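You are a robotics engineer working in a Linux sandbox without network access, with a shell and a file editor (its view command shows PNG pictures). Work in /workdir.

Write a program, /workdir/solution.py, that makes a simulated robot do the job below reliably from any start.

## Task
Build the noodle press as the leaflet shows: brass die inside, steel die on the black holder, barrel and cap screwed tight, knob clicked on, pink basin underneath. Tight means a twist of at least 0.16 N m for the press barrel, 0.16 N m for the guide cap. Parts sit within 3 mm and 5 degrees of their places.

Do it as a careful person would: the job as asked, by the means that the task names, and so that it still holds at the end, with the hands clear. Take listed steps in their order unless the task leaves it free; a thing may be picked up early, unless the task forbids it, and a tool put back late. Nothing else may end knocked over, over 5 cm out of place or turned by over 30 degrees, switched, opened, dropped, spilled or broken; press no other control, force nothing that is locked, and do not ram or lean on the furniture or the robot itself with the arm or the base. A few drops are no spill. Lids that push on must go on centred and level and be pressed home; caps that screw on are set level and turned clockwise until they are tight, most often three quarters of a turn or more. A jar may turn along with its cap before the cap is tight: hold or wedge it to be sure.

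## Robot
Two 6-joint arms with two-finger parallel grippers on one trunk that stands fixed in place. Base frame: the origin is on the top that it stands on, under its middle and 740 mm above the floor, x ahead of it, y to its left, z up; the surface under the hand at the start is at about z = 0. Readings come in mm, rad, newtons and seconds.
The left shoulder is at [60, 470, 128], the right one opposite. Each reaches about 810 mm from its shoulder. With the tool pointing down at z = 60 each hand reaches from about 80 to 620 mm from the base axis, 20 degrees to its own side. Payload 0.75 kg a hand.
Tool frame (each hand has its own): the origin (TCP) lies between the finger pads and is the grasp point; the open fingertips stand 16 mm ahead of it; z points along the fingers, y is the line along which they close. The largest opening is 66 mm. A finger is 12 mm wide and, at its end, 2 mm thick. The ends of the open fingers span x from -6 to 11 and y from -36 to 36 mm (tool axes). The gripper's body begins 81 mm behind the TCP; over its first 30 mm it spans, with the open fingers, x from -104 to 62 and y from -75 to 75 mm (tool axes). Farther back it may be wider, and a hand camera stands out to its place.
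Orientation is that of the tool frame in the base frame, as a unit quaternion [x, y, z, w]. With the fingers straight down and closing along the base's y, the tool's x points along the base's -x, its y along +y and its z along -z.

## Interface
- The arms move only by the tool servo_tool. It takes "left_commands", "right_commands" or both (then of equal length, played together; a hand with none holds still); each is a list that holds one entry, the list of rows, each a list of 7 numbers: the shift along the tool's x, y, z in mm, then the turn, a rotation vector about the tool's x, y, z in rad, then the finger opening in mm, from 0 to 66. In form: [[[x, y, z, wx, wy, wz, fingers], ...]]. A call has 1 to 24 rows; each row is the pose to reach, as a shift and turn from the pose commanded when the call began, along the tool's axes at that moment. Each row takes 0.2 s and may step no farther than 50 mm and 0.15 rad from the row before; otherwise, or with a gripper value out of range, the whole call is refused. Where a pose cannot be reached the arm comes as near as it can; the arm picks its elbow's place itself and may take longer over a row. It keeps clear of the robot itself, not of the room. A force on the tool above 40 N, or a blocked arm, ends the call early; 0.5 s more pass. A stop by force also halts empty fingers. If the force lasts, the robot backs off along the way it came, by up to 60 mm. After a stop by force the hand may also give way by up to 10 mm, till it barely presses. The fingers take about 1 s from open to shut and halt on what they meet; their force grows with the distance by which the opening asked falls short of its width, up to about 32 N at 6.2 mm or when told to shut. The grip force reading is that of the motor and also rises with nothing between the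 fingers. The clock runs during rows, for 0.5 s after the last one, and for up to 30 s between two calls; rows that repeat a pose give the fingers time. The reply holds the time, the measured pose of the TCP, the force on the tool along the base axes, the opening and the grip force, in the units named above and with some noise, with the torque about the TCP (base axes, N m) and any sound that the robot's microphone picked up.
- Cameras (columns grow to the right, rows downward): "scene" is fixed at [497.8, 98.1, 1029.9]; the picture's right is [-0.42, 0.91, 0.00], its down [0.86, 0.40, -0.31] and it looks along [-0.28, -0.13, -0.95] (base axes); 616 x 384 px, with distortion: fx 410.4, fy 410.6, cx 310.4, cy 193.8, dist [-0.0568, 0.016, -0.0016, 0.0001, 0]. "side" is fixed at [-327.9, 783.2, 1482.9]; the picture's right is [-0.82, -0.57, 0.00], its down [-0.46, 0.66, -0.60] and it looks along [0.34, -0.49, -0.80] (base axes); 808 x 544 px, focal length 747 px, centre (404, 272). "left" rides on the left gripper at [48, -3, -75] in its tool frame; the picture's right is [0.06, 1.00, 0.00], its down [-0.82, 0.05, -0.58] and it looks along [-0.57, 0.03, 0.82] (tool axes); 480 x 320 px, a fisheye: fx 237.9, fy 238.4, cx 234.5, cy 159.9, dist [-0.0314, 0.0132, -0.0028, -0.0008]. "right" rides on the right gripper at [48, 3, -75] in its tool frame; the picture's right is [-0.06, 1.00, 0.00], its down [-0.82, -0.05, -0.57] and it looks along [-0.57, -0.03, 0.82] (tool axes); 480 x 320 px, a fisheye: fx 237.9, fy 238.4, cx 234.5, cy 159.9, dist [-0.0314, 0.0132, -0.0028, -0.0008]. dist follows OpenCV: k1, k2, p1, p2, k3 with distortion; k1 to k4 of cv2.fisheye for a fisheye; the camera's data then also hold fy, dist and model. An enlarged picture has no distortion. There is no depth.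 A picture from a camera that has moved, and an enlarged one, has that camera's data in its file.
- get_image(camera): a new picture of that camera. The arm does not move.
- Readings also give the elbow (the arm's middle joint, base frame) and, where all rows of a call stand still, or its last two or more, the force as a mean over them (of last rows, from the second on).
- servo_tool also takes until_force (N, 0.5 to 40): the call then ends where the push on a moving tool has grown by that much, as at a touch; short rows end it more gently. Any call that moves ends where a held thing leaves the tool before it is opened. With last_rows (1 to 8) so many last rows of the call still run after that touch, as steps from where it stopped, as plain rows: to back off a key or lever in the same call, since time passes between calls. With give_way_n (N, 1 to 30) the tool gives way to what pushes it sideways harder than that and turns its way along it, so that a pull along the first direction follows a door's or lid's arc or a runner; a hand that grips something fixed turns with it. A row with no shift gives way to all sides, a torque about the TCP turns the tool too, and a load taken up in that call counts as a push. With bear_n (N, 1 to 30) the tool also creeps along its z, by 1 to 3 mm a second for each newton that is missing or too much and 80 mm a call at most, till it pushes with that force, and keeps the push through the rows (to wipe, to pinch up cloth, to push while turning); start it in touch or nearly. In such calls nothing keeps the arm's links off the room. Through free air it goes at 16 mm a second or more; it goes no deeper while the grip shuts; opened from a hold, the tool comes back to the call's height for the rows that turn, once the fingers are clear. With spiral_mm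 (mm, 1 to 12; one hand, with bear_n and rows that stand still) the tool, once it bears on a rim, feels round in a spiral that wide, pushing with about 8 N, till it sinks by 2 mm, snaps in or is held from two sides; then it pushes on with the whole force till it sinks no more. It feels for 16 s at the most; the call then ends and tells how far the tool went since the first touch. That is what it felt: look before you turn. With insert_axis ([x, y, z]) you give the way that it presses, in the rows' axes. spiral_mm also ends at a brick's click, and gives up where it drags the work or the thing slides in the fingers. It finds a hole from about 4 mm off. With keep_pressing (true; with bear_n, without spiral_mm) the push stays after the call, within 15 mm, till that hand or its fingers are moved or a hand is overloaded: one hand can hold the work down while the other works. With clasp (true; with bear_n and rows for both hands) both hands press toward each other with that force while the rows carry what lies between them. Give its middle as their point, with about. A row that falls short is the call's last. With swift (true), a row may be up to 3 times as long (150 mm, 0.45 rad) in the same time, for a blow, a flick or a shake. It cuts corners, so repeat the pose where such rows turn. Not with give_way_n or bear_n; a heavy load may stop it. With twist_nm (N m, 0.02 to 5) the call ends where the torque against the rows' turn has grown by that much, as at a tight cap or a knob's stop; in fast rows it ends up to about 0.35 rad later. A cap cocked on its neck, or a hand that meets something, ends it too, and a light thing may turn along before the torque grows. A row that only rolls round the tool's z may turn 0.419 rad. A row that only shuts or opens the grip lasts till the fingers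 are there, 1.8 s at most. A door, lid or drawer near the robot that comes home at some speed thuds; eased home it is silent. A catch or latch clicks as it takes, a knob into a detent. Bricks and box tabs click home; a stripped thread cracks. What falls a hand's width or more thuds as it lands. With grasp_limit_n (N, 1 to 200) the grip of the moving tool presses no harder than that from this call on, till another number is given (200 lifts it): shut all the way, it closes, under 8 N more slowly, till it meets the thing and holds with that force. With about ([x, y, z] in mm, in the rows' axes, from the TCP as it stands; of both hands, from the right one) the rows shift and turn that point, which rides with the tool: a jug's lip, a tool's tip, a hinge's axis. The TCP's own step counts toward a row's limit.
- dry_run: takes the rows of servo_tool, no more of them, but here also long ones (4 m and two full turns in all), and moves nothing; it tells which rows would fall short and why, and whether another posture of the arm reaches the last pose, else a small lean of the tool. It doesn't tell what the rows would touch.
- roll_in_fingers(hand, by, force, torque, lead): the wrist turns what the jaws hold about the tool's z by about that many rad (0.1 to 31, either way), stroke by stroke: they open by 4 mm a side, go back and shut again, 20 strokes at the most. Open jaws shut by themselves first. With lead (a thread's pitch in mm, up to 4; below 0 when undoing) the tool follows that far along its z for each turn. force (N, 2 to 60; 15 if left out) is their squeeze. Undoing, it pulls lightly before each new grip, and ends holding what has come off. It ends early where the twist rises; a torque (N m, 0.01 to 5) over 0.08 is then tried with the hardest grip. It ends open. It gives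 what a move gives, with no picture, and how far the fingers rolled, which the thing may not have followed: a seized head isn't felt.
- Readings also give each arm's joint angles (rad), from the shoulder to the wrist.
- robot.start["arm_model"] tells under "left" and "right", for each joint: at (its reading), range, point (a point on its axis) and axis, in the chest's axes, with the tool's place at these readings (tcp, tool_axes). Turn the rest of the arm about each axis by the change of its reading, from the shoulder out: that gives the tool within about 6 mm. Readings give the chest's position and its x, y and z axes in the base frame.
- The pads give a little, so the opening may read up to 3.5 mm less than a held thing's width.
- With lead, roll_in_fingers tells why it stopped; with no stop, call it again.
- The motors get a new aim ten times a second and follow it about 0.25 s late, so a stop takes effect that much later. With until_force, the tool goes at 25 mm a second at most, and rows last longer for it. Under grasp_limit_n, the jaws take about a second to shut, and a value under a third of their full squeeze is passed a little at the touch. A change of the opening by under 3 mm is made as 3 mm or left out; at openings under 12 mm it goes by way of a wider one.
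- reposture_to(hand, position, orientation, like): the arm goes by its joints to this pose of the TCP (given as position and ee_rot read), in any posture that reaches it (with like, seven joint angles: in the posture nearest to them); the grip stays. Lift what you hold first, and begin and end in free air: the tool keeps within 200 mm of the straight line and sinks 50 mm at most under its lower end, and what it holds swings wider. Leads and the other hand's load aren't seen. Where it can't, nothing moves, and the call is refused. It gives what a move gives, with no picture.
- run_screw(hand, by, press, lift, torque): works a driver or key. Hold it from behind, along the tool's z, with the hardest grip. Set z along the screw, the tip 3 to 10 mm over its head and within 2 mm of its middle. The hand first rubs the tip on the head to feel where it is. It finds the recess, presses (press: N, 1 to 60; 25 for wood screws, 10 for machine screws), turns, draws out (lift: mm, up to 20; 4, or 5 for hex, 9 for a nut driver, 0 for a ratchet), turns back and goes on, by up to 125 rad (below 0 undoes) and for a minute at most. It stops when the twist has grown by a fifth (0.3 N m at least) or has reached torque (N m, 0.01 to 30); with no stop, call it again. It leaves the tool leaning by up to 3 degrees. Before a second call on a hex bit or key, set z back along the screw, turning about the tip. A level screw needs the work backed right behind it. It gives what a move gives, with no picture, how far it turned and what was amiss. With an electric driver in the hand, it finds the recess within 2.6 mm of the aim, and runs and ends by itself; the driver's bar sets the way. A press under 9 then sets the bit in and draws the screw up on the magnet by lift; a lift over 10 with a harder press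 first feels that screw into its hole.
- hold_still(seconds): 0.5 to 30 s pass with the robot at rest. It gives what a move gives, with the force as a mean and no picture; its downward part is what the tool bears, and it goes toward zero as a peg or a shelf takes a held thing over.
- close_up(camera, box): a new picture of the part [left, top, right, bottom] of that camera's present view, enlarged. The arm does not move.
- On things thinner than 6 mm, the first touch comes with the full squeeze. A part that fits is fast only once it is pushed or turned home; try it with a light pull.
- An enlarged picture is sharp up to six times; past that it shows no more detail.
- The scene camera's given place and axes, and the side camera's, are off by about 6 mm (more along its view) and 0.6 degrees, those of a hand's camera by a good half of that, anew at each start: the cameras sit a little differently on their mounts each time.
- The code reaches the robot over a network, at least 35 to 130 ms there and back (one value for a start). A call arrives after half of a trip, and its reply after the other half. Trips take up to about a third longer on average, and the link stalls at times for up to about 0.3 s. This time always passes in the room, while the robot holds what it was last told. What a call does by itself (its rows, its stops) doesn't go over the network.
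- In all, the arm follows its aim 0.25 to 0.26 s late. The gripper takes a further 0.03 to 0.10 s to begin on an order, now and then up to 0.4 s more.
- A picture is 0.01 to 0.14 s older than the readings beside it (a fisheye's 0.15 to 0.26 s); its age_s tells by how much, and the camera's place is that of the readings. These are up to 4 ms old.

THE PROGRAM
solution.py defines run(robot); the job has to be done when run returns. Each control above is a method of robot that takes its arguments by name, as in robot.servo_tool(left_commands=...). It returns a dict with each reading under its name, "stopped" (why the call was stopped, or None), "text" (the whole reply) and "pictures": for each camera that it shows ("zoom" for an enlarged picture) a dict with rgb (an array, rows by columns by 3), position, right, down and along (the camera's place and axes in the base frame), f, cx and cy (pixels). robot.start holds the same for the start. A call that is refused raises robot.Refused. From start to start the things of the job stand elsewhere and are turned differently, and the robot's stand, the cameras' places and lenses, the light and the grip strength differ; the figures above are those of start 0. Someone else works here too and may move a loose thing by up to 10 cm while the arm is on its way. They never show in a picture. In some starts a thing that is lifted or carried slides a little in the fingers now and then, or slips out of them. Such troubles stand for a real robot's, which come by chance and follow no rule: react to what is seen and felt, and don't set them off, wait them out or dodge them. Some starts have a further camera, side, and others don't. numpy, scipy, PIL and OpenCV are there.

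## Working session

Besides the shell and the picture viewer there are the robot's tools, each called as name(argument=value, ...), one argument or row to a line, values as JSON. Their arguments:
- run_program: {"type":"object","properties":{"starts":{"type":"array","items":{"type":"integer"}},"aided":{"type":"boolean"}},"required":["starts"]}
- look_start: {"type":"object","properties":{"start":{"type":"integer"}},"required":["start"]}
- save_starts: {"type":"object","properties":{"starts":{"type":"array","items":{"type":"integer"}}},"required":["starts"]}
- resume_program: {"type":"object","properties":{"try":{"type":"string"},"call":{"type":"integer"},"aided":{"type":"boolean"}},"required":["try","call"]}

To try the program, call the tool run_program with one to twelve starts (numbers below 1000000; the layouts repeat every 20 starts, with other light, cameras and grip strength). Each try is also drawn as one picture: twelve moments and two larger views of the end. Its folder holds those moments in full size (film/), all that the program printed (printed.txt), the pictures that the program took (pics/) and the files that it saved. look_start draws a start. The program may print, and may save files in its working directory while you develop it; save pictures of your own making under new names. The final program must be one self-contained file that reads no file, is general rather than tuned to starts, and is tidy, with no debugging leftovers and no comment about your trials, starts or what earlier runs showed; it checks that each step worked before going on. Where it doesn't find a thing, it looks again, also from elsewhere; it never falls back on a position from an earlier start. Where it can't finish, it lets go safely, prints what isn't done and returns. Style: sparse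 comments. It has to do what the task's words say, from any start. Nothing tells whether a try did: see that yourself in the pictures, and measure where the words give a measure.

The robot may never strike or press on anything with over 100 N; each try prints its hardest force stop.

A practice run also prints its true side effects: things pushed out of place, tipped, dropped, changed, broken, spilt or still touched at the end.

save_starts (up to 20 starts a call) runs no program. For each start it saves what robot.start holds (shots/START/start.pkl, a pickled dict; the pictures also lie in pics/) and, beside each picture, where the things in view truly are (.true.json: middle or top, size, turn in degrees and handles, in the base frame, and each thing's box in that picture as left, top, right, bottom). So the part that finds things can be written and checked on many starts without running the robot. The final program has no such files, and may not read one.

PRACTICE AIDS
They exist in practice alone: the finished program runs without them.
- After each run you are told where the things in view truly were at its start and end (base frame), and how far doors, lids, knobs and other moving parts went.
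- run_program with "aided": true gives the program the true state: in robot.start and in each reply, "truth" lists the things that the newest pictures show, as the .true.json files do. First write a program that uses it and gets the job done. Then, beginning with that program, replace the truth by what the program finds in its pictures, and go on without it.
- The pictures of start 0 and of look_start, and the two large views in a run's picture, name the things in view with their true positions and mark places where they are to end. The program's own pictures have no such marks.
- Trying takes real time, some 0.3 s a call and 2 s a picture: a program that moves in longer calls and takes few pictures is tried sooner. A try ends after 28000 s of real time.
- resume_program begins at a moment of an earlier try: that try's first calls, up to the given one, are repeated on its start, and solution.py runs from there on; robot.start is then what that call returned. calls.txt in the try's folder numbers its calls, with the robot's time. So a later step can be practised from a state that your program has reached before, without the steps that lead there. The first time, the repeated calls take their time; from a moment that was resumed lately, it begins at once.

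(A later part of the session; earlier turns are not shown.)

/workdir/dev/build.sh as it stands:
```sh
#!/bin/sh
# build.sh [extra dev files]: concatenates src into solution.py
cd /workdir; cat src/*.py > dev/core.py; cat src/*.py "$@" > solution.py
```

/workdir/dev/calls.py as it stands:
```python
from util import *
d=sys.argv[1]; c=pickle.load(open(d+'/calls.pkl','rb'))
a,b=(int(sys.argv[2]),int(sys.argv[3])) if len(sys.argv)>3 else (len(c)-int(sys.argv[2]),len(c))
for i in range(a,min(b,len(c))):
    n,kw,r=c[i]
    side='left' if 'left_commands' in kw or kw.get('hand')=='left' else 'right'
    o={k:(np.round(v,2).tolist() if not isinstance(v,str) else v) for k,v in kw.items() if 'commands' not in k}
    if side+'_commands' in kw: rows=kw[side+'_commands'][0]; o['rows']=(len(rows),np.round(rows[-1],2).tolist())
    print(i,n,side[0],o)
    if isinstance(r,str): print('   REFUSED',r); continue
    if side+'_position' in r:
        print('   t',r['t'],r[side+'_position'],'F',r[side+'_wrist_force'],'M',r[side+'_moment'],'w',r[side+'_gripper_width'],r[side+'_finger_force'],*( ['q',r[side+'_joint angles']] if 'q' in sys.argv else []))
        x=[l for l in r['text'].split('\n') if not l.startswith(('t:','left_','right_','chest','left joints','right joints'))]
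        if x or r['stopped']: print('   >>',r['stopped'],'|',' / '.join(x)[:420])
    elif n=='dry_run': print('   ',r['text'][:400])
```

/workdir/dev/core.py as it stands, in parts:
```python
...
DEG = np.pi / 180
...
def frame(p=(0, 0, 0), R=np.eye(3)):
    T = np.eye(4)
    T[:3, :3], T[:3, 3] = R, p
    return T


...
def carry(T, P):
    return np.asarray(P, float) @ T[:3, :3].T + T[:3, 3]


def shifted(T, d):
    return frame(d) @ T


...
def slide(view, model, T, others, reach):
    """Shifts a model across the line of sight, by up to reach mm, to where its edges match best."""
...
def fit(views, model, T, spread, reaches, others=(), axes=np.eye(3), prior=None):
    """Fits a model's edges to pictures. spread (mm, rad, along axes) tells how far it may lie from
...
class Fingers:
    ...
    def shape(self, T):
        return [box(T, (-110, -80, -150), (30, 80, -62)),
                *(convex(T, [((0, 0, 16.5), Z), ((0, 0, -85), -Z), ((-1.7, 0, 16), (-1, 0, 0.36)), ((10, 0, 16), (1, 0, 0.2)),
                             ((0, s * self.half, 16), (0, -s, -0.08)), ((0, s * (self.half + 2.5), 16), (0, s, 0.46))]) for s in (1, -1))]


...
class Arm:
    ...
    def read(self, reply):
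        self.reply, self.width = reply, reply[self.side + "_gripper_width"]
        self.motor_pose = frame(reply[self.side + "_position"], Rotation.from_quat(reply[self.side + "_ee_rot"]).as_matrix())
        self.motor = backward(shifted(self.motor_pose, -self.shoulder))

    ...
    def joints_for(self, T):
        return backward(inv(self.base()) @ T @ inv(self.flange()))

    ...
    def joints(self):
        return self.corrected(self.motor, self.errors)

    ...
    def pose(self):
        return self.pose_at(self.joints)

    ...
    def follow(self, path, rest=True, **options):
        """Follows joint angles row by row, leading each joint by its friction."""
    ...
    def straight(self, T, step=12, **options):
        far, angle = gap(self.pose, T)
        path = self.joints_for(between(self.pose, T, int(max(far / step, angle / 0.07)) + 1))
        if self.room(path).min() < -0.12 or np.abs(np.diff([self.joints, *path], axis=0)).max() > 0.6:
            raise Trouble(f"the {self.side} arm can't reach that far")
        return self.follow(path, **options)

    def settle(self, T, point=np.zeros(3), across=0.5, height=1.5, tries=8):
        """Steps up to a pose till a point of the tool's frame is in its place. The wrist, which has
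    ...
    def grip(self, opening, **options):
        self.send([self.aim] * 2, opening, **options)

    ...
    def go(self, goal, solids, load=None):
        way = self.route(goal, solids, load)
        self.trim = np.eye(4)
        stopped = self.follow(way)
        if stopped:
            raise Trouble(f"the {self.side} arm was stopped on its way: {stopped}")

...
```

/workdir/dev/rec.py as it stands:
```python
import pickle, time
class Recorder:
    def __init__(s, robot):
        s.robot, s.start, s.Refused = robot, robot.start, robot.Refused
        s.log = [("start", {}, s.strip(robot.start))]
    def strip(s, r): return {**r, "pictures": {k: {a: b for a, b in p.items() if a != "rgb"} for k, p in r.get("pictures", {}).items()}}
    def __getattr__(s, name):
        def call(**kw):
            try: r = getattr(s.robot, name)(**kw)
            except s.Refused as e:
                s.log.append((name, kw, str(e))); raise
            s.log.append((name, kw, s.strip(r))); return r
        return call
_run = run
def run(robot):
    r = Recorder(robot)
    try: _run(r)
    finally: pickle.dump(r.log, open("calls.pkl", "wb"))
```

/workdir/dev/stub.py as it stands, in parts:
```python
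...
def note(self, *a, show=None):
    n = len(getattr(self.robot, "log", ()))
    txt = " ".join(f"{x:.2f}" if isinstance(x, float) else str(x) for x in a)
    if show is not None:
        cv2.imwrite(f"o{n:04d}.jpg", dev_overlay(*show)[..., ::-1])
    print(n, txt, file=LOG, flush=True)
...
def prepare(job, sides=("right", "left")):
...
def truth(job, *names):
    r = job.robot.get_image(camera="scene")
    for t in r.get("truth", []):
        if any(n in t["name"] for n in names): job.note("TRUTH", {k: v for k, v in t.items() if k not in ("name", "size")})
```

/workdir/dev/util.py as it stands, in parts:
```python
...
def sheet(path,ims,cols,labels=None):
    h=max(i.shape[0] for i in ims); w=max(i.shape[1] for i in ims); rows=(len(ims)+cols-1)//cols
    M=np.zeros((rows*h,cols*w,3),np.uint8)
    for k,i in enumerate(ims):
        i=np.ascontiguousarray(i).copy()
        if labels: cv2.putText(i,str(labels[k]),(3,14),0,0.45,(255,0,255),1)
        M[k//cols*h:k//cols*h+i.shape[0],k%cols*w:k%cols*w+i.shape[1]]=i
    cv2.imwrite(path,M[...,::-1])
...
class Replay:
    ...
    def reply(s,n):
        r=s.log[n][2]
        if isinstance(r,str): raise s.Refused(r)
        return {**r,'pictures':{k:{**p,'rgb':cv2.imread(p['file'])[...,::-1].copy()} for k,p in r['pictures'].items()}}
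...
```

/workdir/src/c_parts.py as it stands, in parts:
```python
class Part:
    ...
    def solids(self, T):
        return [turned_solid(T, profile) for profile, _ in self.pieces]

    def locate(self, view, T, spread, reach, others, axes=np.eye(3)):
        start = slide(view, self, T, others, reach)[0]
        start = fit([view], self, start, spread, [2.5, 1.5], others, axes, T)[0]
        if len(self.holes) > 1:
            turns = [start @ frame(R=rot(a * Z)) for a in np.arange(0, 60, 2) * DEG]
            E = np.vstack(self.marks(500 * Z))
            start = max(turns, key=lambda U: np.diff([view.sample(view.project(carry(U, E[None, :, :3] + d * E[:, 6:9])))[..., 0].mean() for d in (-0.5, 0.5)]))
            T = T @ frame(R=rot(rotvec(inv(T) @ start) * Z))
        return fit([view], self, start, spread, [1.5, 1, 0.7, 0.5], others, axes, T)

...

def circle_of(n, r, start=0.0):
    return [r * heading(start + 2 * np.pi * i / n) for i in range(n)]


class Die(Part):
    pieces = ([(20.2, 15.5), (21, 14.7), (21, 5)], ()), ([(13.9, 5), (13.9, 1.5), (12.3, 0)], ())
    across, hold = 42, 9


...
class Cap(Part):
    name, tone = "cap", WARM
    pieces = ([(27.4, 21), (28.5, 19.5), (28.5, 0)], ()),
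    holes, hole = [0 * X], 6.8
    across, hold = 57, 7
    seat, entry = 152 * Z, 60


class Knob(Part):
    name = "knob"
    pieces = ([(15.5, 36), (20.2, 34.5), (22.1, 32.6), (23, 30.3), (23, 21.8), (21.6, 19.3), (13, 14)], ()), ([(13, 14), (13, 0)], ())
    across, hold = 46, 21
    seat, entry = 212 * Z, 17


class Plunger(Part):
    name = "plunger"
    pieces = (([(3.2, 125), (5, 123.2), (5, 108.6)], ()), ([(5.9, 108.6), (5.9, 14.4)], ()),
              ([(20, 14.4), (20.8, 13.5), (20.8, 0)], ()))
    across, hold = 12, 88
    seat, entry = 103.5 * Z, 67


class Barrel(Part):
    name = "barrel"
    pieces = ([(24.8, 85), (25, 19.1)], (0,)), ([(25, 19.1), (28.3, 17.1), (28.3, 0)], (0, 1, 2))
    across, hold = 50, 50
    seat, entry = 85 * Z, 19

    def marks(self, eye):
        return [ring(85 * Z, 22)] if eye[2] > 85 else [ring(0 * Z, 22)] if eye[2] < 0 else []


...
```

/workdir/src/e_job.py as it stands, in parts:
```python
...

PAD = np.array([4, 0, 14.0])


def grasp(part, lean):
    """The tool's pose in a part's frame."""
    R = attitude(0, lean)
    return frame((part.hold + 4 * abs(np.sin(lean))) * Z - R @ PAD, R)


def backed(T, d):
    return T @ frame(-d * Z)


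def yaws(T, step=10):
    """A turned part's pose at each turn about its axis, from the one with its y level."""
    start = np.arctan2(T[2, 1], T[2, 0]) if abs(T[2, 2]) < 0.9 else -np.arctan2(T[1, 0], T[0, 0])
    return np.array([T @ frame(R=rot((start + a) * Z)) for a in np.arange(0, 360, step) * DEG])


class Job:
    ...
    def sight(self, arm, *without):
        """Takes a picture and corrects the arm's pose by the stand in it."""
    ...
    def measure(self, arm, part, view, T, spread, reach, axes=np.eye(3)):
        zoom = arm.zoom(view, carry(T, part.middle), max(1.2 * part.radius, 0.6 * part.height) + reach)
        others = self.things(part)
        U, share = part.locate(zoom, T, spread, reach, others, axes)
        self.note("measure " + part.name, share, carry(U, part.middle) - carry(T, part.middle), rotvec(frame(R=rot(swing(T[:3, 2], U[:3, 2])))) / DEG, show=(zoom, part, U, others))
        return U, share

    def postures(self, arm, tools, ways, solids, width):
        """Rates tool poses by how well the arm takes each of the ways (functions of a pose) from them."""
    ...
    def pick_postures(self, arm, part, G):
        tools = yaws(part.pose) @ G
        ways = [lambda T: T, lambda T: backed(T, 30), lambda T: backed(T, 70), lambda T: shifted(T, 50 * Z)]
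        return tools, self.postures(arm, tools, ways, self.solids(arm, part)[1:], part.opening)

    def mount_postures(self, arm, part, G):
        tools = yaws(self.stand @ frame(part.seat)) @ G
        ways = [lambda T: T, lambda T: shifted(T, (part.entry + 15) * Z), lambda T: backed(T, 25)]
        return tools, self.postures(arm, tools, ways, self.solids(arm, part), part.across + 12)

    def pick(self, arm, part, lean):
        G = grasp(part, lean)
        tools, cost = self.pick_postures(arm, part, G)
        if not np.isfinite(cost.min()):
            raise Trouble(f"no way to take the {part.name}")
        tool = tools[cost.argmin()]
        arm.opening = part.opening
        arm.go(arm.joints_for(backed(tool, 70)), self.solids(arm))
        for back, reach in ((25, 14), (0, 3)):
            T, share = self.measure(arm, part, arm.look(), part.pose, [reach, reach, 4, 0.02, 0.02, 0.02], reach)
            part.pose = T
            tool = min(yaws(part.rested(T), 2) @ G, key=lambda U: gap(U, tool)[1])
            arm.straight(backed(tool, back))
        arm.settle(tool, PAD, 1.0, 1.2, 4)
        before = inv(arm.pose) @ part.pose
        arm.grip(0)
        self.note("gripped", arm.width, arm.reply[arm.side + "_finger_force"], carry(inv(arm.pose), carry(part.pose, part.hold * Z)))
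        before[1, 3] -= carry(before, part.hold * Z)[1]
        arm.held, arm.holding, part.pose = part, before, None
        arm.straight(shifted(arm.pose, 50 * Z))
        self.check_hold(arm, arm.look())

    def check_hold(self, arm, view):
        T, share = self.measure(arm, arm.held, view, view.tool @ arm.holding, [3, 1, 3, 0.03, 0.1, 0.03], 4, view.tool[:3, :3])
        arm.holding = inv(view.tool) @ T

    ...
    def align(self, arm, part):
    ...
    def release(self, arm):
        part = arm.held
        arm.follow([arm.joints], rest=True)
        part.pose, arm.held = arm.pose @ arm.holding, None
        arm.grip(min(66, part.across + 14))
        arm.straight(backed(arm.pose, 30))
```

run_program(
  starts=[2,13,19],
  aided=true,
)

```text
start 2: the program ran to its end; ended at 125 s after 90 calls; force stops 0; side effects: none; picture: runs/020_start2/film.png
truly, at the start (base frame, mm): noodle basin middle [166.0, 277.0, 24.0], turned 54.0 degrees; fine die middle [237.0, -256.0, 8.0], turned -46.0 degrees; coarse die middle [195.0, -329.0, 8.0], turned 96.0 degrees; press plunger middle [395.0, -408.0, 63.0], turned -138.0 degrees; press barrel middle [355.0, 160.0, 27.0], turned -172.0 degrees; guide cap middle [361.0, -208.0, 11.0], turned -104.0 degrees; wooden knob middle [186.0, -160.0, 18.0], turned 131.0 degrees; leaflet middle [531.0, 10.0, 133.0], turned -90.0 degrees
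truly, at the end (base frame, mm): noodle basin middle [166.0, 277.0, 24.0], turned 54.0 degrees; fine die middle [267.0, 9.0, 96.0], turned 20.0 degrees; coarse die middle [302.0, -99.0, 21.0], turned 100.0 degrees; press plunger middle [395.0, -408.0, 63.0], turned -138.0 degrees; press barrel middle [355.0, 160.0, 27.0], turned -172.0 degrees; guide cap middle [361.0, -208.0, 11.0], turned -104.0 degrees; wooden knob middle [186.0, -160.0, 18.0], turned 131.0 degrees; leaflet middle [531.0, 10.0, 133.0], turned -90.0 degrees

start 13: the program crashed; ended at 89 s after 60 calls; force stops 2, the hardest at 55 N; side effects: none; picture: runs/020_start13/film.png
truly, at the start (base frame, mm): noodle basin middle [207.0, 296.0, 24.0], turned 96.0 degrees; fine die middle [206.0, -297.0, 8.0], turned -12.0 degrees; coarse die middle [255.0, -146.0, 8.0], turned -9.0 degrees; press plunger middle [336.0, -145.0, 63.0], turned -116.0 degrees; press barrel middle [377.0, 286.0, 27.0], turned -173.0 degrees; guide cap middle [485.0, -289.0, 11.0], turned 138.0 degrees; wooden knob middle [310.0, -262.0, 18.0], turned 44.0 degrees; leaflet middle [568.0, 41.0, 133.0], turned -94.0 degrees
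truly, at the end (base frame, mm): noodle basin middle [207.0, 296.0, 24.0], turned 96.0 degrees; fine die middle [206.0, -297.0, 8.0], turned -12.0 degrees; coarse die middle [179.0, -101.0, 8.0], turned -15.0 degrees; press plunger middle [336.0, -145.0, 63.0], turned -116.0 degrees; press barrel middle [377.0, 286.0, 27.0], turned -173.0 degrees; guide cap middle [485.0, -289.0, 11.0], turned 138.0 degrees; wooden knob middle [310.0, -262.0, 18.0], turned 44.0 degrees; leaflet middle [568.0, 41.0, 133.0], turned -94.0 degrees
Traceback (most recent call last):
  File "solution.py", line 1025, in run
    try: _run(r)
         ~~~~^^^
  File "solution.py", line 1000, in run
    job.pick(R, part, 0.15)
    ~~~~~~~~^^^^^^^^^^^^^^^
  File "solution.py", line 883, in pick
    arm.go(arm.joints_for(backed(tool, 70)), self.solids(arm))
    ~~~~~~^^^^^^^^^^^^^^^^^^^^^^^^^^^^^^^^^^^^^^^^^^^^^^^^^^^^
  File "solution.py", line 789, in go
    raise Trouble(f"the {self.side} arm was stopped on its way: {stopped}")
<run_path>.Trouble: the right arm was stopped on its way: stopped in row 4 (right hand): the force on the tool passed its limit at 55 N (the readings are from after the stop); the commanded pose is now the measured one

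start 19: the program ran to its end; ended at 109 s after 82 calls; force stops 0; side effects: none; picture: runs/020_start19/film.png
truly, at the start (base frame, mm): noodle basin middle [222.0, 179.0, 24.0], turned 13.0 degrees; fine die middle [415.0, -243.0, 8.0], turned -147.0 degrees; coarse die middle [290.0, -287.0, 8.0], turned 138.0 degrees; press plunger middle [511.0, -353.0, 63.0], turned 85.0 degrees; press barrel middle [465.0, 286.0, 27.0], turned -76.0 degrees; guide cap middle [304.0, -191.0, 11.0], turned 124.0 degrees; wooden knob middle [346.0, -391.0, 18.0], turned -2.0 degrees; leaflet middle [561.0, -5.0, 133.0], turned -89.0 degrees
truly, at the end (base frame, mm): noodle basin middle [222.0, 179.0, 24.0], turned 13.0 degrees; fine die middle [317.0, 10.0, 96.0], turned -90.0 degrees; coarse die middle [353.0, -98.0, 21.0], turned 150.0 degrees; press plunger middle [511.0, -353.0, 63.0], turned 85.0 degrees; press barrel middle [465.0, 286.0, 27.0], turned -76.0 degrees; guide cap middle [304.0, -191.0, 11.0], turned 124.0 degrees; wooden knob middle [346.0, -391.0, 18.0], turned -2.0 degrees; leaflet middle [561.0, -5.0, 133.0], turned -89.0 degrees
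```

```bash
cd /workdir && cat runs/020_start2/log.txt; echo; cat runs/020_start13/log.txt; python3 dev/calls.py runs/020_start13 8
```

```text
23 measure steel die 0.94 [ 4.28  0.16 -3.87] [-0.14 -0.07  0.  ]
26 measure steel die 0.96 [-0.7  -0.25  1.49] [ 0.01 -0.16  0.  ]
30 gripped 40.60 32.40 [ 3.45 -0.52 15.08]
33 measure steel die 0.98 [-0.21 -0.33  0.72] [ 0.57 -0.39  0.  ]
35 sight 0.91 [-1.5  -0.82  0.41]
36 measure steel die 0.98 [-0.06 -0.11  0.19] [-0.25  0.1  -0.  ]
36 off [ 1.52 -2.65 17.12] 1.14
45 sight 0.88 [-0.08 -0.22  0.05]
46 measure steel die 0.98 [-0.07 -0.03  0.05] [-0.09  0.01  0.  ]
46 off [0.03 0.11 9.2 ] 0.53
47 seated [ 0.07  0.48 -0.41] [-1.2, -1.7, 1.4]
48 sight 0.85 [ 0.02 -0.06  0.23]
49 measure steel die 0.98 [ 0.05  0.03 -0.11] [ 0.05  0.   -0.  ]
49 seated [ 0.63  0.49 -0.92]
53 sight 0.88 [-0.12 -0.2  -0.07]
54 measure steel die 0.97 [ 0.16  0.03 -1.05] [-0.4   0.35  0.  ]
55 TRUTH {'centre': [237.0, -256.0, 8.0], 'yaw': -46.0, 'tilt': 0, 'foot_top_z': [0.0, 15.0]}
55 TRUTH {'centre': [302.0, -99.0, 21.0], 'yaw': 100.0, 'tilt': 0, 'foot_top_z': [13.0, 28.0]}
58 measure brass die 0.16 [ 2.71  4.7  -2.13] [0.07 0.02 0.  ]
61 measure brass die 0.16 [-0.04 -0.01 -0.04] [-0.33 -0.24 -0.  ]
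64 gripped 40.60 32.80 [ 4.7   0.55 14.65]
67 measure brass die 0.99 [-1.01 -1.28  0.99] [0.12 0.05 0.  ]
69 sight 0.83 [-0.78 -0.33  0.16]
70 measure brass die 1.00 [-0.02  0.08 -0.09] [ 0.15  0.03 -0.  ]
70 off [ 1.68  0.45 15.52] 0.76
79 sight 0.83 [-0.67  0.33 -0.77]
80 measure brass die 1.00 [ 0.01  0.01 -0.02] [ 0.03 -0.02 -0.  ]
80 off [0.35 0.86 9.53] 0.20
83 seated [-0.11 -1.18 -0.34] [4.3, 8.2, 5.6]
84 sight 0.80 [-0.03 -0.02  0.08]
85 measure brass die 1.00 [-0.03 -0.01  0.1 ] [ 0.27  0.2  -0.  ]
85 seated [ 0.26 -0.29 -0.67]
89 sight 0.85 [ 0.43 -0.3   0.33]
90 measure brass die 1.00 [-0.16 -0.08 -1.15] [-0.11 -0.06  0.  ]
91 TRUTH {'centre': [267.0, 9.0, 96.0], 'yaw': 20.0, 'tilt': 0, 'foot_top_z': [88.0, 103.0]}
91 TRUTH {'centre': [302.0, -99.0, 21.0], 'yaw': 100.0, 'tilt': 0, 'foot_top_z': [13.0, 28.0]}

20 measure steel die 0.97 [ 4.47 -6.23 -1.86] [-0.02 -0.03  0.  ]
23 measure steel die 0.03 [0.77 0.67 0.15] [ 0.02 -0.    0.  ]
27 gripped 0.00 23.50 [ 3.68  0.31 14.73]
30 measure steel die 0.14 [0.59 0.96 1.3 ] [-0.24  0.03 -0.  ]
32 sight 0.87 [-3.54 -0.87 -0.21]
33 measure steel die 0.35 [-2.12 -1.98 -0.6 ] [ 0.74 -0.45 -0.  ]
33 off [-0.93  0.19 18.53] 0.75
42 sight 0.85 [-0.35 -0.16  0.04]
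43 measure steel die 0.35 [1.38 1.32 1.06] [-1.02  0.97  0.01]
43 off [ 0.37  1.57 10.58] 1.78
52 seated [-0.9   1.22 -1.23] [1.9, 2.7, 0.0]
53 sight 0.90 [-0.36  0.26  0.17]
54 measure steel die 0.74 [ 1.65 -0.93 -0.23] [-0.79  0.61  0.  ]
54 seated [ 0.4   0.48 -1.63]
58 sight 0.92 [ 0.04 -0.16 -0.02]
59 measure steel die 0.52 [ 0.21  0.42 -0.71] [ 0.37 -0.22  0.  ]
60 TRUTH {'centre': [206.0, -297.0, 8.0], 'yaw': -12.0, 'tilt': 0, 'foot_top_z': [0.0, 15.0]}
60 TRUTH {'centre': [179.0, -101.0, 8.0], 'yaw': -15.0, 'tilt': 0, 'foot_top_z': [0.0, 15.0]}
53 close_up r {'camera': 'right', 'box': [164.68, 46.27, 309.4, 190.99]}
54 servo_tool r {'rows': (4, [-0.09, 1.79, -0.54, -0.0, -0.0, 0.0, 0.0])}
   t 79.9 [352.6, -48.5, 36.7] F [0.7, 0.4, -1.4] M [0.09, -0.02, -0.02] w 0.0 22.3
55 servo_tool r {'rows': (2, [0.0, 0.0, 0.0, 0.0, 0.0, 0.0, 56.0])}
   t 85.7 [353.2, -49.6, 36.7] F [1.2, 1.1, -1.6] M [-0.18, 0.05, -0.03] w 23.5 0.1
56 servo_tool r {'rows': (6, [0.85, -0.68, -30.29, -0.0, 0.0, -0.0, 56.0])}
   t 87.0 [353.3, -49.6, 36.6] F [-0.3, -1.6, -0.6] M [0.34, 0.14, 0.11] w 23.5 0.1
   >> stopped in row 4 (right hand): the force on the tool passed its limit at 55 N (the readings are from after the stop); the commanded pose is now the measured one | stops so far: 1, the hardest at 55 N / stopped in row 4 (right hand): the force on the tool passed its limit at 55 N (the readings are from after the stop); the commanded pose is now the measured one
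57 get_image r {'camera': 'right'}
58 close_up r {'camera': 'right', 'box': [164.96, 51.25, 306.1, 192.38]}
59 get_image r {'camera': 'scene'}
60 servo_tool r {'rows': (21, [277.89, -59.28, -105.59, -0.01, 0.01, -0.03, 66.0])}
   t 88.6 [354.7, -47.6, 43.9] F [0.1, 1.2, 2.2] M [-0.04, -0.03, -0.03] w 34.8 0.1
   >> stopped in row 4 (right hand): the force on the tool passed its limit at 55 N (the readings are from after the stop); the commanded pose is now the measured one | stops so far: 2, the hardest at 55 N / stopped in row 4 (right hand): the force on the tool passed its limit at 55 N (the readings are from after the stop); the commanded pose is now the measured one
```

```bash
cd /workdir && cat > dev/ov.py <<'E'
from util import *
d=sys.argv[1]; fs=sorted(glob.glob(d+'/o*.jpg')); a,b=(int(sys.argv[2]),int(sys.argv[3])) if len(sys.argv)>3 else (0,10000); w=int(sys.argv[4]) if len(sys.argv)>4 else 300
fs=[f for f in fs if a<=int(f[-8:-4])<=b][:20]; ims=[cv2.imread(f)[...,::-1] for f in fs]
sheet('v/a.png',[cv2.resize(i,(w*i.shape[1]//max(i.shape[:2]),w*i.shape[0]//max(i.shape[:2])),interpolation=cv2.INTER_AREA) for i in ims],max(1,min(len(ims),1250//w)),[f[-8:-4] for f in fs])
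E
python3 dev/ov.py runs/020_start2
```

```text
(no output)
```

View /workdir/v/a.png

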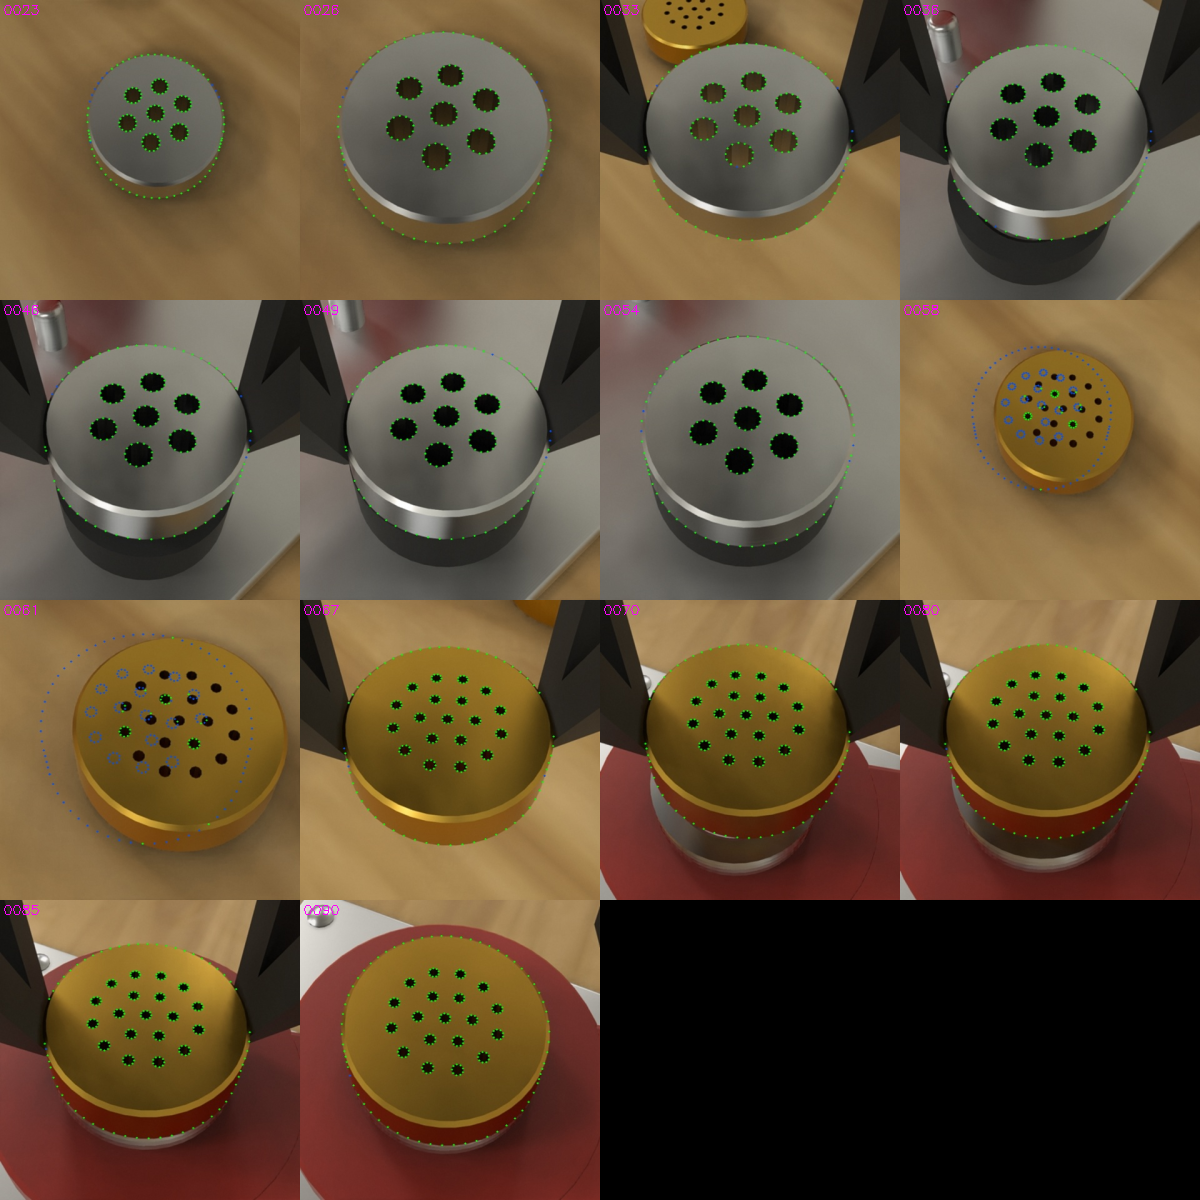

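```bash
cd /workdir && python3 - <<'E'
s=open('/workdir/src/c_parts.py').read()
s=s.replace("([(20.2, 15.5), (21, 14.7), (21, 5)], ()), ([(13.9, 5), (13.9, 1.5), (12.3, 0)], ())","([(20.2, 15), (21, 14.2), (21, 4.6)], ()), ([(13.9, 4.6), (13.9, 1.2), (12.5, 0)], ())")
s=s.replace("across, hold = 42, 9","across, hold, pad = 42, 9, np.array([4, 0, 14.0])")
s=s.replace("across, hold = 57, 7","across, hold, pad = 57, 10, np.array([3, 0, 10.0])")
s=s.replace("across, hold = 46, 21","across, hold, pad = 46, 26, np.array([3, 0, 8.0])")
s=s.replace("across, hold = 12, 88","across, hold, pad = 12, 92, np.array([2, 0, 5.0])")
s=s.replace("across, hold = 50, 50","across, hold, pad = 50, 50, np.array([2, 0, 4.0])")
s=s.replace('''        start = slide(view, self, T, others, reach)[0]
        start = fit([view], self, start, spread, [2.5, 1.5], others, axes, T)[0]
''','''        plain = Outline(self) if len(self.holes) > 1 else self
        start = fit([view], plain, slide(view, plain, T, others, reach)[0], spread, [3, 2, 1.2], others, axes, T)[0]
''')
s=s.replace('''def circle_of(''','''class Outline:
    def __init__(self, part):
        self.edges, self.solids, self.middle = part.outline, part.solids, part.middle


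def circle_of(''')
open('/workdir/src/c_parts.py','w').write(s)
s=open('/workdir/src/e_job.py').read()
s=s.replace('''PAD = np.array([4, 0, 14.0])


''','\n').replace("frame((part.hold + 4 * abs(np.sin(lean))) * Z - R @ PAD, R)","frame((part.hold + 3 * abs(np.sin(lean))) * Z - R @ part.pad, R)").replace("arm.settle(tool, PAD,","arm.settle(tool, part.pad,")
s=s.replace("[reach, reach, 4, 0.02, 0.02, 0.02]","[reach, reach, 4, 0.02, 0.02, 0.2]")
s=s.replace('''    def pick(self, arm, part, lean):
''','''    def choose(self, part, leans, arms):
        options = []
        for arm in arms:
            for lean, dislike in leans:
                G = grasp(part, lean)
                cost = dislike + self.pick_postures(arm, part, G)[1].min()
                if np.isfinite(cost):
                    options.append((cost + self.mount_postures(arm, part, G)[1].min(), arm, lean))
        return min(options, key=lambda option: option[0], default=(np.inf, None, None))

    def pick(self, arm, part, lean):
''')
open('/workdir/src/e_job.py','w').write(s)
E
cat > dev/x2.py <<'E'
def txt(r): return " / ".join(l for l in r["text"].split("\n") if not l.startswith(("t:", "left_", "right_", "chest", "left joints", "right joints")))[:600]
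def set_on(job, A, part, step=3):
    tool = job.align(A, part)
    st = A.straight(shifted(tool, -2 * Z), step)
    job.note("seated", st, carry(A.pose @ A.holding, 0 * Z) - carry(job.stand, part.seat), A.reply[A.side + "_wrist_force"], txt(A.reply))
    job.check_hold(A, job.sight(A))
    job.note("seated", carry(A.pose @ A.holding, 0 * Z) - carry(job.stand, part.seat))
def run(robot):
    job = Job(robot); prepare(job); L, R = job.arms
    job.pick(R, job.brass, 0.15); set_on(job, R, job.brass); job.release(R); R.go(R.park, job.solids(R))
    cost, A, lean = job.choose(job.barrel, [(a * DEG, abs(abs(a) - 50) / 50) for a in range(-90, 91, 10) if abs(a) > 30], [L])
    job.note("choice", cost, lean / DEG)
    job.pick(L, job.barrel, lean); set_on(job, L, job.barrel); job.release(L)
    T, share = job.measure(L, job.barrel, job.sight(L), job.stand @ frame(job.barrel.seat), [2, 2, 2, .03, .03, .03], 4)
    truth(job, "barrel")
    job.barrel.hold = 60
    tools = yaws(job.stand @ frame(job.barrel.seat)) @ grasp(job.barrel, 0) @ frame((2, 0, 0))
    cost = job.postures(L, tools, [lambda T: T, lambda T: backed(T, 45)], job.solids(L), 66); tool = tools[cost.argmin()]; job.note("cost", cost.min())
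    L.opening = 66; L.go(L.joints_for(backed(tool, 45)), job.solids(L)); job.sight(L); L.straight(tool); job.sight(L); L.settle(tool, across=.4); L.grip(0)
    job.note("gripped", L.width, len(robot.log))
    for k in range(14):
        q = L.joints; q[5] += 0.25
        st = L.follow([q], rest=False)
        job.note(k, st, L.pose[2, 3] - tool[2, 3], L.joints[5], L.reply["left_moment"], L.reply["left_wrist_force"], L.width, txt(L.reply))
        if abs(L.reply["left_moment"][2]) > .6 or L.joints[5] > 2.6: break
    job.release(L) if L.held else (L.grip(66), L.straight(backed(L.pose, 40)))
    truth(job, "barrel")
E
dev/build.sh dev/stub.py dev/x2.py dev/rec.py
```

```text
(no output)
```

run_program(
  starts=[2,10],
  aided=true,
)

```text
start 2: the program ran to its end; ended at 218 s after 139 calls; force stops 0; side effects: none; picture: runs/021_start2/film.png
truly, at the start (base frame, mm): noodle basin middle [166.0, 277.0, 24.0], turned 54.0 degrees; fine die middle [237.0, -256.0, 8.0], turned -46.0 degrees; coarse die middle [195.0, -329.0, 8.0], turned 96.0 degrees; press plunger middle [395.0, -408.0, 63.0], turned -138.0 degrees; press barrel middle [355.0, 160.0, 27.0], turned -172.0 degrees; guide cap middle [361.0, -208.0, 11.0], turned -104.0 degrees; wooden knob middle [186.0, -160.0, 18.0], turned 131.0 degrees; leaflet middle [531.0, 10.0, 133.0], turned -90.0 degrees
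truly, at the end (base frame, mm): noodle basin middle [166.0, 277.0, 24.0], turned 54.0 degrees; fine die middle [267.0, 10.0, 96.0], turned 19.0 degrees; coarse die middle [195.0, -329.0, 8.0], turned 96.0 degrees; press plunger middle [395.0, -408.0, 63.0], turned -138.0 degrees; press barrel middle [267.0, 10.0, 133.0], turned -108.0 degrees; guide cap middle [361.0, -208.0, 11.0], turned -104.0 degrees; wooden knob middle [186.0, -160.0, 18.0], turned 131.0 degrees; leaflet middle [531.0, 10.0, 133.0], turned -90.0 degrees

start 10: the program ran to its end; ended at 213 s after 139 calls; force stops 0; side effects: none; picture: runs/021_start10/film.png
truly, at the start (base frame, mm): noodle basin middle [103.0, 213.0, 24.0], turned -13.0 degrees; fine die middle [254.0, -162.0, 8.0], turned -7.0 degrees; coarse die middle [362.0, -215.0, 8.0], turned -155.0 degrees; press plunger middle [329.0, -297.0, 63.0], turned 49.0 degrees; press barrel middle [302.0, 331.0, 27.0], turned -160.0 degrees; guide cap middle [173.0, -222.0, 11.0], turned 142.0 degrees; wooden knob middle [227.0, -350.0, 18.0], turned 125.0 degrees; leaflet middle [481.0, 60.0, 133.0], turned -90.0 degrees
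truly, at the end (base frame, mm): noodle basin middle [103.0, 213.0, 24.0], turned -13.0 degrees; fine die middle [217.0, 59.0, 96.0], turned 61.0 degrees; coarse die middle [362.0, -215.0, 8.0], turned -155.0 degrees; press plunger middle [329.0, -297.0, 63.0], turned 49.0 degrees; press barrel middle [217.0, 60.0, 133.0], turned -129.0 degrees; guide cap middle [173.0, -222.0, 11.0], turned 142.0 degrees; wooden knob middle [227.0, -350.0, 18.0], turned 125.0 degrees; leaflet middle [481.0, 60.0, 133.0], turned -90.0 degrees
```

```bash
cd /workdir && grep -v "brass" runs/021_start2/log.txt | tail -42 | cut -c1-220; echo; tail -22 runs/021_start10/log.txt | cut -c1-200;  python3 dev/ov.py runs/021_start2 65 200
```

```text
45 gripped 40.60 33.20 [ 3.66 -0.64 13.7 ]
50 sight 0.80 [-0.66 -0.83  0.49]
51 off [ 1.33 -0.82 15.83] 0.87
60 sight 0.79 [-0.86  0.31 -0.65]
61 off [2.03 0.72 9.86] 0.23
70 seated None [0.11 0.89 0.94] [0.9, 3.4, 2.0] 
71 sight 0.79 [ 0.17  0.14 -0.09]
72 seated [0.77 1.24 0.91]
77 choice 0.93 -70.00
80 measure barrel 0.68 [1.77 0.65 0.17] [ 0.05 -0.39  0.08]
83 measure barrel 0.61 [-0.25 -0.14  0.19] [ 0.01 -0.15  0.14]
86 gripped 49.10 33.10 [-0.16  0.46  4.61]
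89 measure barrel 0.68 [-1.35 -0.58 -0.72] [-0.1   0.65  0.14]
92 sight 1.00 [-1.95 -0.17 -1.52]
93 measure barrel 0.66 [-0.14 -0.17 -0.11] [-0.05  0.12  0.  ]
93 off [ 4.88  1.62 29.97] 0.12
99 sight 1.00 [ 0.02 -0.17  0.1 ]
100 measure barrel 0.65 [0.01 0.11 0.03] [ 0.   -0.01  0.  ]
100 off [ 1.    1.09 23.02] 0.26
104 seated None [-0.52 -1.03  8.12] [-4.4, 6.8, 5.9] 
105 sight 0.96 [ 0.14  0.13 -0.35]
106 measure barrel 0.64 [ 0.56  0.66 -0.11] [ 0.14  0.26 -0.  ]
106 seated [0.99 0.28 7.96]
110 sight 0.88 [1.55 0.05 3.54]
111 measure barrel 0.49 [-0.25  0.03  2.3 ] [-0.33  0.5   0.  ]
112 TRUTH {'centre': [267.0, 10.0, 134.0], 'yaw': 43.0, 'tilt': 0, 'foot_top_z': [92.0, 177.0]}
112 cost 1.98
115 sight 1.00 [ 0.09 -0.7   0.22]
117 sight 0.98 [-0.83  1.1  -0.03]
126 gripped 49.10 126
127 0 None -1.26 0.33 [0.03, -0.02, 0.09] [-1.1, 1.8, -0.3] 48.80 
128 1 None -1.25 0.58 [0.13, 0.07, 0.11] [2.2, -4.0, 1.4] 48.80 
129 2 None -1.46 0.83 [0.1, 0.08, 0.11] [0.2, -2.9, 0.2] 48.80 
130 3 None -1.46 1.08 [0.2, 0.14, 0.1] [2.3, -3.7, -0.3] 48.80 
131 4 None -1.47 1.33 [0.24, 0.08, 0.14] [2.0, -1.9, -0.4] 48.80 
132 5 None -1.56 1.57 [0.33, 0.04, 0.13] [1.3, -2.0, 0.1] 48.40 
133 6 None -1.45 1.82 [0.19, 0.22, 0.13] [-1.0, 1.5, -0.8] 48.40 
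134 7 None -1.55 2.06 [0.14, 0.13, 0.13] [-2.9, 4.6, -0.5] 48.40 
135 8 None -1.56 2.31 [0.26, 0.05, 0.13] [-2.3, 1.8, 0.0] 48.40 
136 9 None -1.66 2.55 [-0.08, 0.07, 0.12] [-2.4, 5.2, -1.3] 48.40 
137 10 None -1.87 2.79 [-0.14, 0.1, 0.13] [-0.9, 4.8, 0.3] 48.40 
140 TRUTH {'centre': [267.0, 10.0, 133.0], 'yaw': -108.0, 'tilt': 0, 'foot_top_z': [91.0, 176.0]}

107 sight 0.94 [-1.45 -0.81 -0.81]
108 measure barrel 0.48 [ 1.42  1.31 -1.11] [ 0.28 -0.17  0.  ]
109 TRUTH {'centre': [217.0, 60.0, 134.0], 'yaw': 70.0, 'tilt': 0, 'foot_top_z': [92.0, 177.0]}
109 cost 2.22
112 sight 0.97 [-0.77  0.77 -0.28]
114 sight 1.00 [-0.   -1.43 -0.31]
123 gripped 49.80 123
124 0 None 0.30 -0.98 [-0.1, -0.08, 0.1] [0.6, -0.6, 1.0] 49.60 
125 1 None 0.20 -0.74 [-0.26, 0.01, 0.12] [0.6, -1.5, 0.8] 49.60 
126 2 None 0.10 -0.49 [-0.11, 0.12, 0.14] [2.4, -4.9, -0.2] 49.60 
127 3 None -0.00 -0.25 [0.03, 0.11, 0.15] [2.3, -6.1, 3.1] 49.60 
128 4 None -0.00 -0.00 [0.0, 0.0, 0.11] [0.0, -3.5, 1.1] 49.60 
129 5 None -0.10 0.25 [0.07, -0.04, 0.17] [1.3, -4.0, 1.3] 49.60 
130 6 None -0.41 0.50 [-0.01, -0.05, 0.15] [0.9, -4.8, 1.7] 49.60 
131 7 None -0.51 0.75 [-0.07, -0.08, 0.2] [-0.2, 2.1, 0.1] 49.60 
132 8 None -0.61 0.99 [-0.1, -0.06, 0.14] [2.3, -4.6, 1.2] 49.40 
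133 9 None -0.71 1.24 [-0.19, -0.05, 0.14] [1.0, -1.9, 0.2] 49.40 
134 10 None -0.62 1.49 [-0.22, 0.01, 0.09] [1.6, -3.7, 0.8] 49.40 
135 11 None -0.72 1.74 [-0.23, -0.02, 0.11] [-0.7, -3.4, -0.4] 49.40 
136 12 None -0.73 1.98 [-0.23, 0.02, 0.09] [0.6, -3.9, -0.5] 49.40 
137 13 None -0.82 2.23 [-0.23, 0.04, 0.11] [-2.0, 3.1, 0.6] 49.40 
140 TRUTH {'centre': [217.0, 60.0, 133.0], 'yaw': -129.0, 'tilt': 0, 'foot_top_z': [90.0, 175.0]}
```

View /workdir/v/a.png

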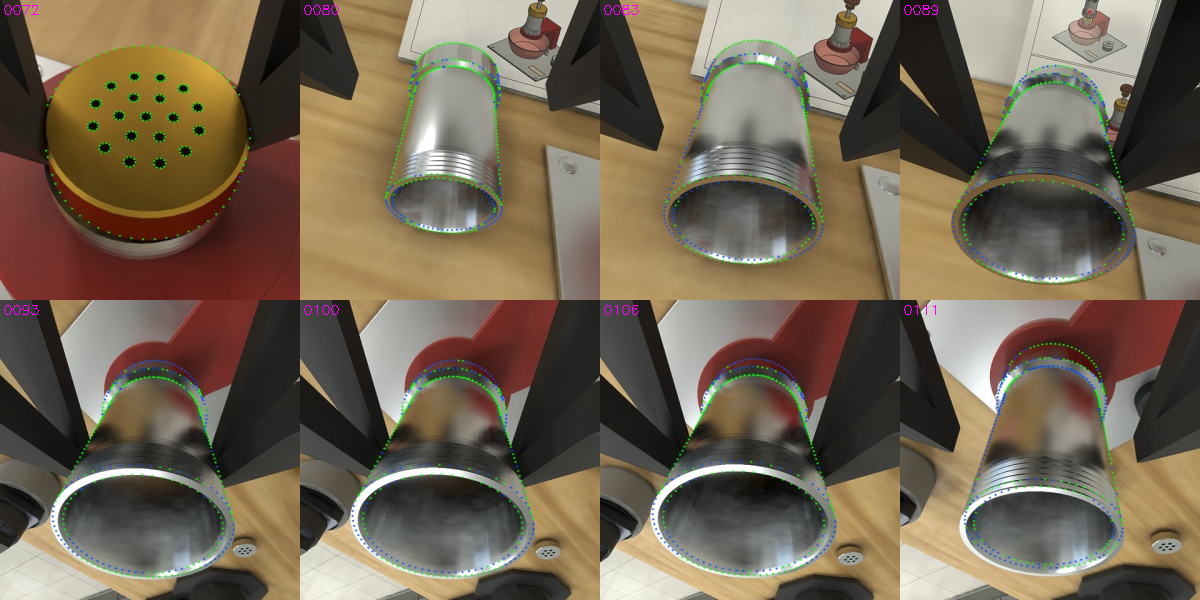

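```bash
cd /workdir && sed -n 120,127p runs/021_start10/calls.txt | cut -c1-150; cat > solution.py <<'E'
import numpy as np
def txt(r): return " / ".join(l for l in r["text"].split("\n") if not l.startswith(("t:", "left_", "right_", "chest", "left joints", "right joints")))[:300]
def run(robot):
    def rows(R, **o):
        r = robot.servo_tool(left_commands=[R], **o); return r
    def tr():
        r = robot.get_image(camera="scene")
        return [(t["yaw"], t["foot_top_z"], t["tilt"]) for t in r["truth"] if "barrel" in t["name"]]
    tot = 0
    for s in range(7):
        M = []
        for k in range(12):
            r = rows([[0, 0, .05, 0, 0, .1, 0], [0, 0, .1, 0, 0, .2, 0]]); tot += .2
            M.append(r["left_moment"][2])
            if txt(r): print(txt(r))
            if M[-1] > .75: break
        print(s, round(tot, 1), M, r["left_position"], r["left_joint angles"][-1], tr())
        if M[-1] > .75: break
        rows([[0, 0, 0, 0, 0, 0, 62]] * 2); rows([[0, 0, 0, 0, 0, -.4 * (i + 1), 62] for i in range(6)]); rows([[0, 0, 0, 0, 0, 0, 0]] * 2)
    r = rows([[0, 0, 0, 0, 0, 0, 62]] * 2); print(r["left_moment"], tr())
E
```

```text
120 192.7 s servo_tool
121 193.7 s servo_tool
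122 195.1 s servo_tool
123 196.1 s servo_tool
124 197.2 s servo_tool
125 198.2 s servo_tool
126 199.2 s servo_tool
127 200.2 s servo_tool
```

resume_program(
  try="021_start10",
  call=123,
  aided=true,
)

```text
start 10: the program ran to its end; ended at 320 s after 114 calls; force stops 0; side effects: none; picture: runs/022_start10/film.png
truly, at the start (base frame, mm): noodle basin middle [103.0, 213.0, 24.0], turned -13.0 degrees; fine die middle [254.0, -162.0, 8.0], turned -7.0 degrees; coarse die middle [362.0, -215.0, 8.0], turned -155.0 degrees; press plunger middle [329.0, -297.0, 63.0], turned 49.0 degrees; press barrel middle [302.0, 331.0, 27.0], turned -160.0 degrees; guide cap middle [173.0, -222.0, 11.0], turned 142.0 degrees; wooden knob middle [227.0, -350.0, 18.0], turned 125.0 degrees; leaflet middle [481.0, 60.0, 133.0], turned -90.0 degrees
truly, at the end (base frame, mm): noodle basin middle [103.0, 213.0, 24.0], turned -13.0 degrees; fine die middle [217.0, 59.0, 96.0], turned 61.0 degrees; coarse die middle [362.0, -215.0, 8.0], turned -155.0 degrees; press plunger middle [329.0, -297.0, 63.0], turned 49.0 degrees; press barrel middle [217.0, 60.0, 129.0], turned 175.0 degrees; guide cap middle [173.0, -222.0, 11.0], turned 142.0 degrees; wooden knob middle [227.0, -350.0, 18.0], turned 125.0 degrees; leaflet middle [481.0, 60.0, 133.0], turned -90.0 degrees
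0 2.4 [0.12, 0.13, 0.11, 0.11, 0.13, 0.16, 0.14, 0.1, 0.1, 0.18, 0.11, 0.14] [214.3, 55.9, 146.7] -1.403 [(-82.0, [91.0, 176.0], 0)]
1 4.8 [0.14, 0.11, 0.11, 0.13, 0.1, 0.13, 0.16, 0.13, 0.12, 0.15, 0.14, 0.08] [215.0, 55.9, 146.2] -1.41 [(142.0, [90.0, 175.0], 0)]
2 7.2 [0.11, 0.11, 0.1, 0.14, 0.13, 0.12, 0.11, 0.15, 0.15, 0.12, 0.14, 0.12] [214.2, 55.6, 145.6] -1.412 [(4.0, [89.0, 174.0], 0)]
3 9.6 [0.1, 0.13, 0.14, 0.15, 0.15, 0.13, 0.12, 0.13, 0.08, 0.13, 0.12, 0.1] [214.3, 55.8, 144.9] -1.407 [(-133.0, [88.0, 173.0], 0)]
4 12.0 [0.12, 0.09, 0.12, 0.09, 0.13, 0.15, 0.18, 0.16, 0.1, 0.15, 0.12, 0.11] [214.3, 55.9, 144.0] -1.408 [(89.0, [88.0, 173.0], 0)]
5 14.4 [0.16, 0.09, 0.11, 0.04, 0.1, 0.14, 0.14, 0.14, 0.15, 0.13, 0.13, 0.14] [214.4, 56.0, 143.0] -1.412 [(-48.0, [87.0, 172.0], 0)]
6 16.8 [0.16, 0.14, 0.1, 0.13, 0.16, 0.11, 0.14, 0.13, 0.16, 0.13, 0.13, 0.13] [214.3, 55.8, 142.3] -1.407 [(175.0, [86.0, 171.0], 0)]
[0.07, 0.14, -0.01] [(175.0, [86.0, 171.0], 0)]
```

```bash
cd /workdir && tail -3 runs/022_start10/calls.txt; cat > solution.py <<'E'
import numpy as np
def txt(r): return " / ".join(l for l in r["text"].split("\n") if not l.startswith(("t:", "left_", "right_", "chest", "left joints", "right joints")))[:300]
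def run(robot):
    def rows(R, **o):
        r = robot.servo_tool(left_commands=[R], **o); return r
    def tr():
        r = robot.get_image(camera="scene")
        return [(t["yaw"], t["foot_top_z"], t["tilt"]) for t in r["truth"] if "barrel" in t["name"]]
    tot = 0
    for s in range(5):
        M = []; Q = []
        rows([[0, 0, 0, 0, 0, 0, 0]] * 2)
        for k in range(24):
            r = rows([[0, 0, .03, 0, 0, .1, 0]]); tot += .1
            M.append(r["left_moment"][2]); Q.append(r["left_joint angles"][-1])
            if txt(r): print(txt(r))
            if M[-1] > .2: print(M[-1], Q[-1], r["left_gripper_width"], tr())
            if M[-1] > 1.8 or sum(m > .3 for m in M) > 14: break
        print(s, round(tot, 1), M, r["left_position"], r["left_joint angles"][-1], tr())
        if max(M) > .4: break
        rows([[0, 0, 0, 0, 0, 0, 62]] * 2); rows([[0, 0, 0, 0, 0, -.4 * (i + 1), 62] for i in range(6)]); rows([[0, 0, 0, 0, 0, 0, 0]] * 2)
    r = rows([[0, 0, 0, 0, 0, 0, 62]] * 2); print(r["left_moment"], tr())
E
```

```text
235 317.7 s servo_tool
236 319.8 s servo_tool
237 319.9 s get_image
```

resume_program(
  try="022_start10",
  call=235,
  aided=true,
)

```text
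start 10: the program ran to its end; ended at 341 s after 37 calls; force stops 0; side effects: none; picture: runs/023_start10/film.png
truly, at the start (base frame, mm): noodle basin middle [103.0, 213.0, 24.0], turned -13.0 degrees; fine die middle [254.0, -162.0, 8.0], turned -7.0 degrees; coarse die middle [362.0, -215.0, 8.0], turned -155.0 degrees; press plunger middle [329.0, -297.0, 63.0], turned 49.0 degrees; press barrel middle [302.0, 331.0, 27.0], turned -160.0 degrees; guide cap middle [173.0, -222.0, 11.0], turned 142.0 degrees; wooden knob middle [227.0, -350.0, 18.0], turned 125.0 degrees; leaflet middle [481.0, 60.0, 133.0], turned -90.0 degrees
truly, at the end (base frame, mm): noodle basin middle [103.0, 213.0, 24.0], turned -13.0 degrees; fine die middle [217.0, 59.0, 96.0], turned 61.0 degrees; coarse die middle [362.0, -215.0, 8.0], turned -155.0 degrees; press plunger middle [329.0, -297.0, 63.0], turned 49.0 degrees; press barrel middle [217.0, 60.0, 128.0], turned 70.0 degrees; guide cap middle [173.0, -222.0, 11.0], turned 142.0 degrees; wooden knob middle [227.0, -350.0, 18.0], turned 125.0 degrees; leaflet middle [481.0, 60.0, 133.0], turned -90.0 degrees
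0.24 -0.506 49.8 [(90.0, [86.0, 171.0], 0)]
0.3 -0.6 49.8 [(84.0, [86.0, 171.0], 0)]
0.38 -0.698 49.8 [(79.0, [86.0, 171.0], 0)]
0.39 -0.794 49.8 [(73.0, [86.0, 171.0], 0)]
0.69 -0.888 49.9 [(70.0, [86.0, 171.0], 0)]
0.47 -0.995 50.1 [(70.0, [86.0, 171.0], 0)]
0.49 -1.194 48.3 [(70.0, [86.0, 171.0], 0)]
0.78 -1.283 48.8 [(70.0, [86.0, 171.0], 0)]
0.61 -1.393 49.1 [(70.0, [86.0, 171.0], 0)]
0 2.4 [0.11, 0.14, 0.12, 0.11, 0.07, 0.13, 0.15, 0.1, 0.12, 0.16, 0.12, 0.14, 0.11, 0.19, 0.24, 0.3, 0.38, 0.39, 0.69, 0.47, 0.19, 0.49, 0.78, 0.61] [217.8, 58.0, 140.3] -1.393 [(70.0, [86.0, 171.0], 0)]
[0.12, -0.01, 0.05] [(70.0, [86.0, 171.0], 0)]
```

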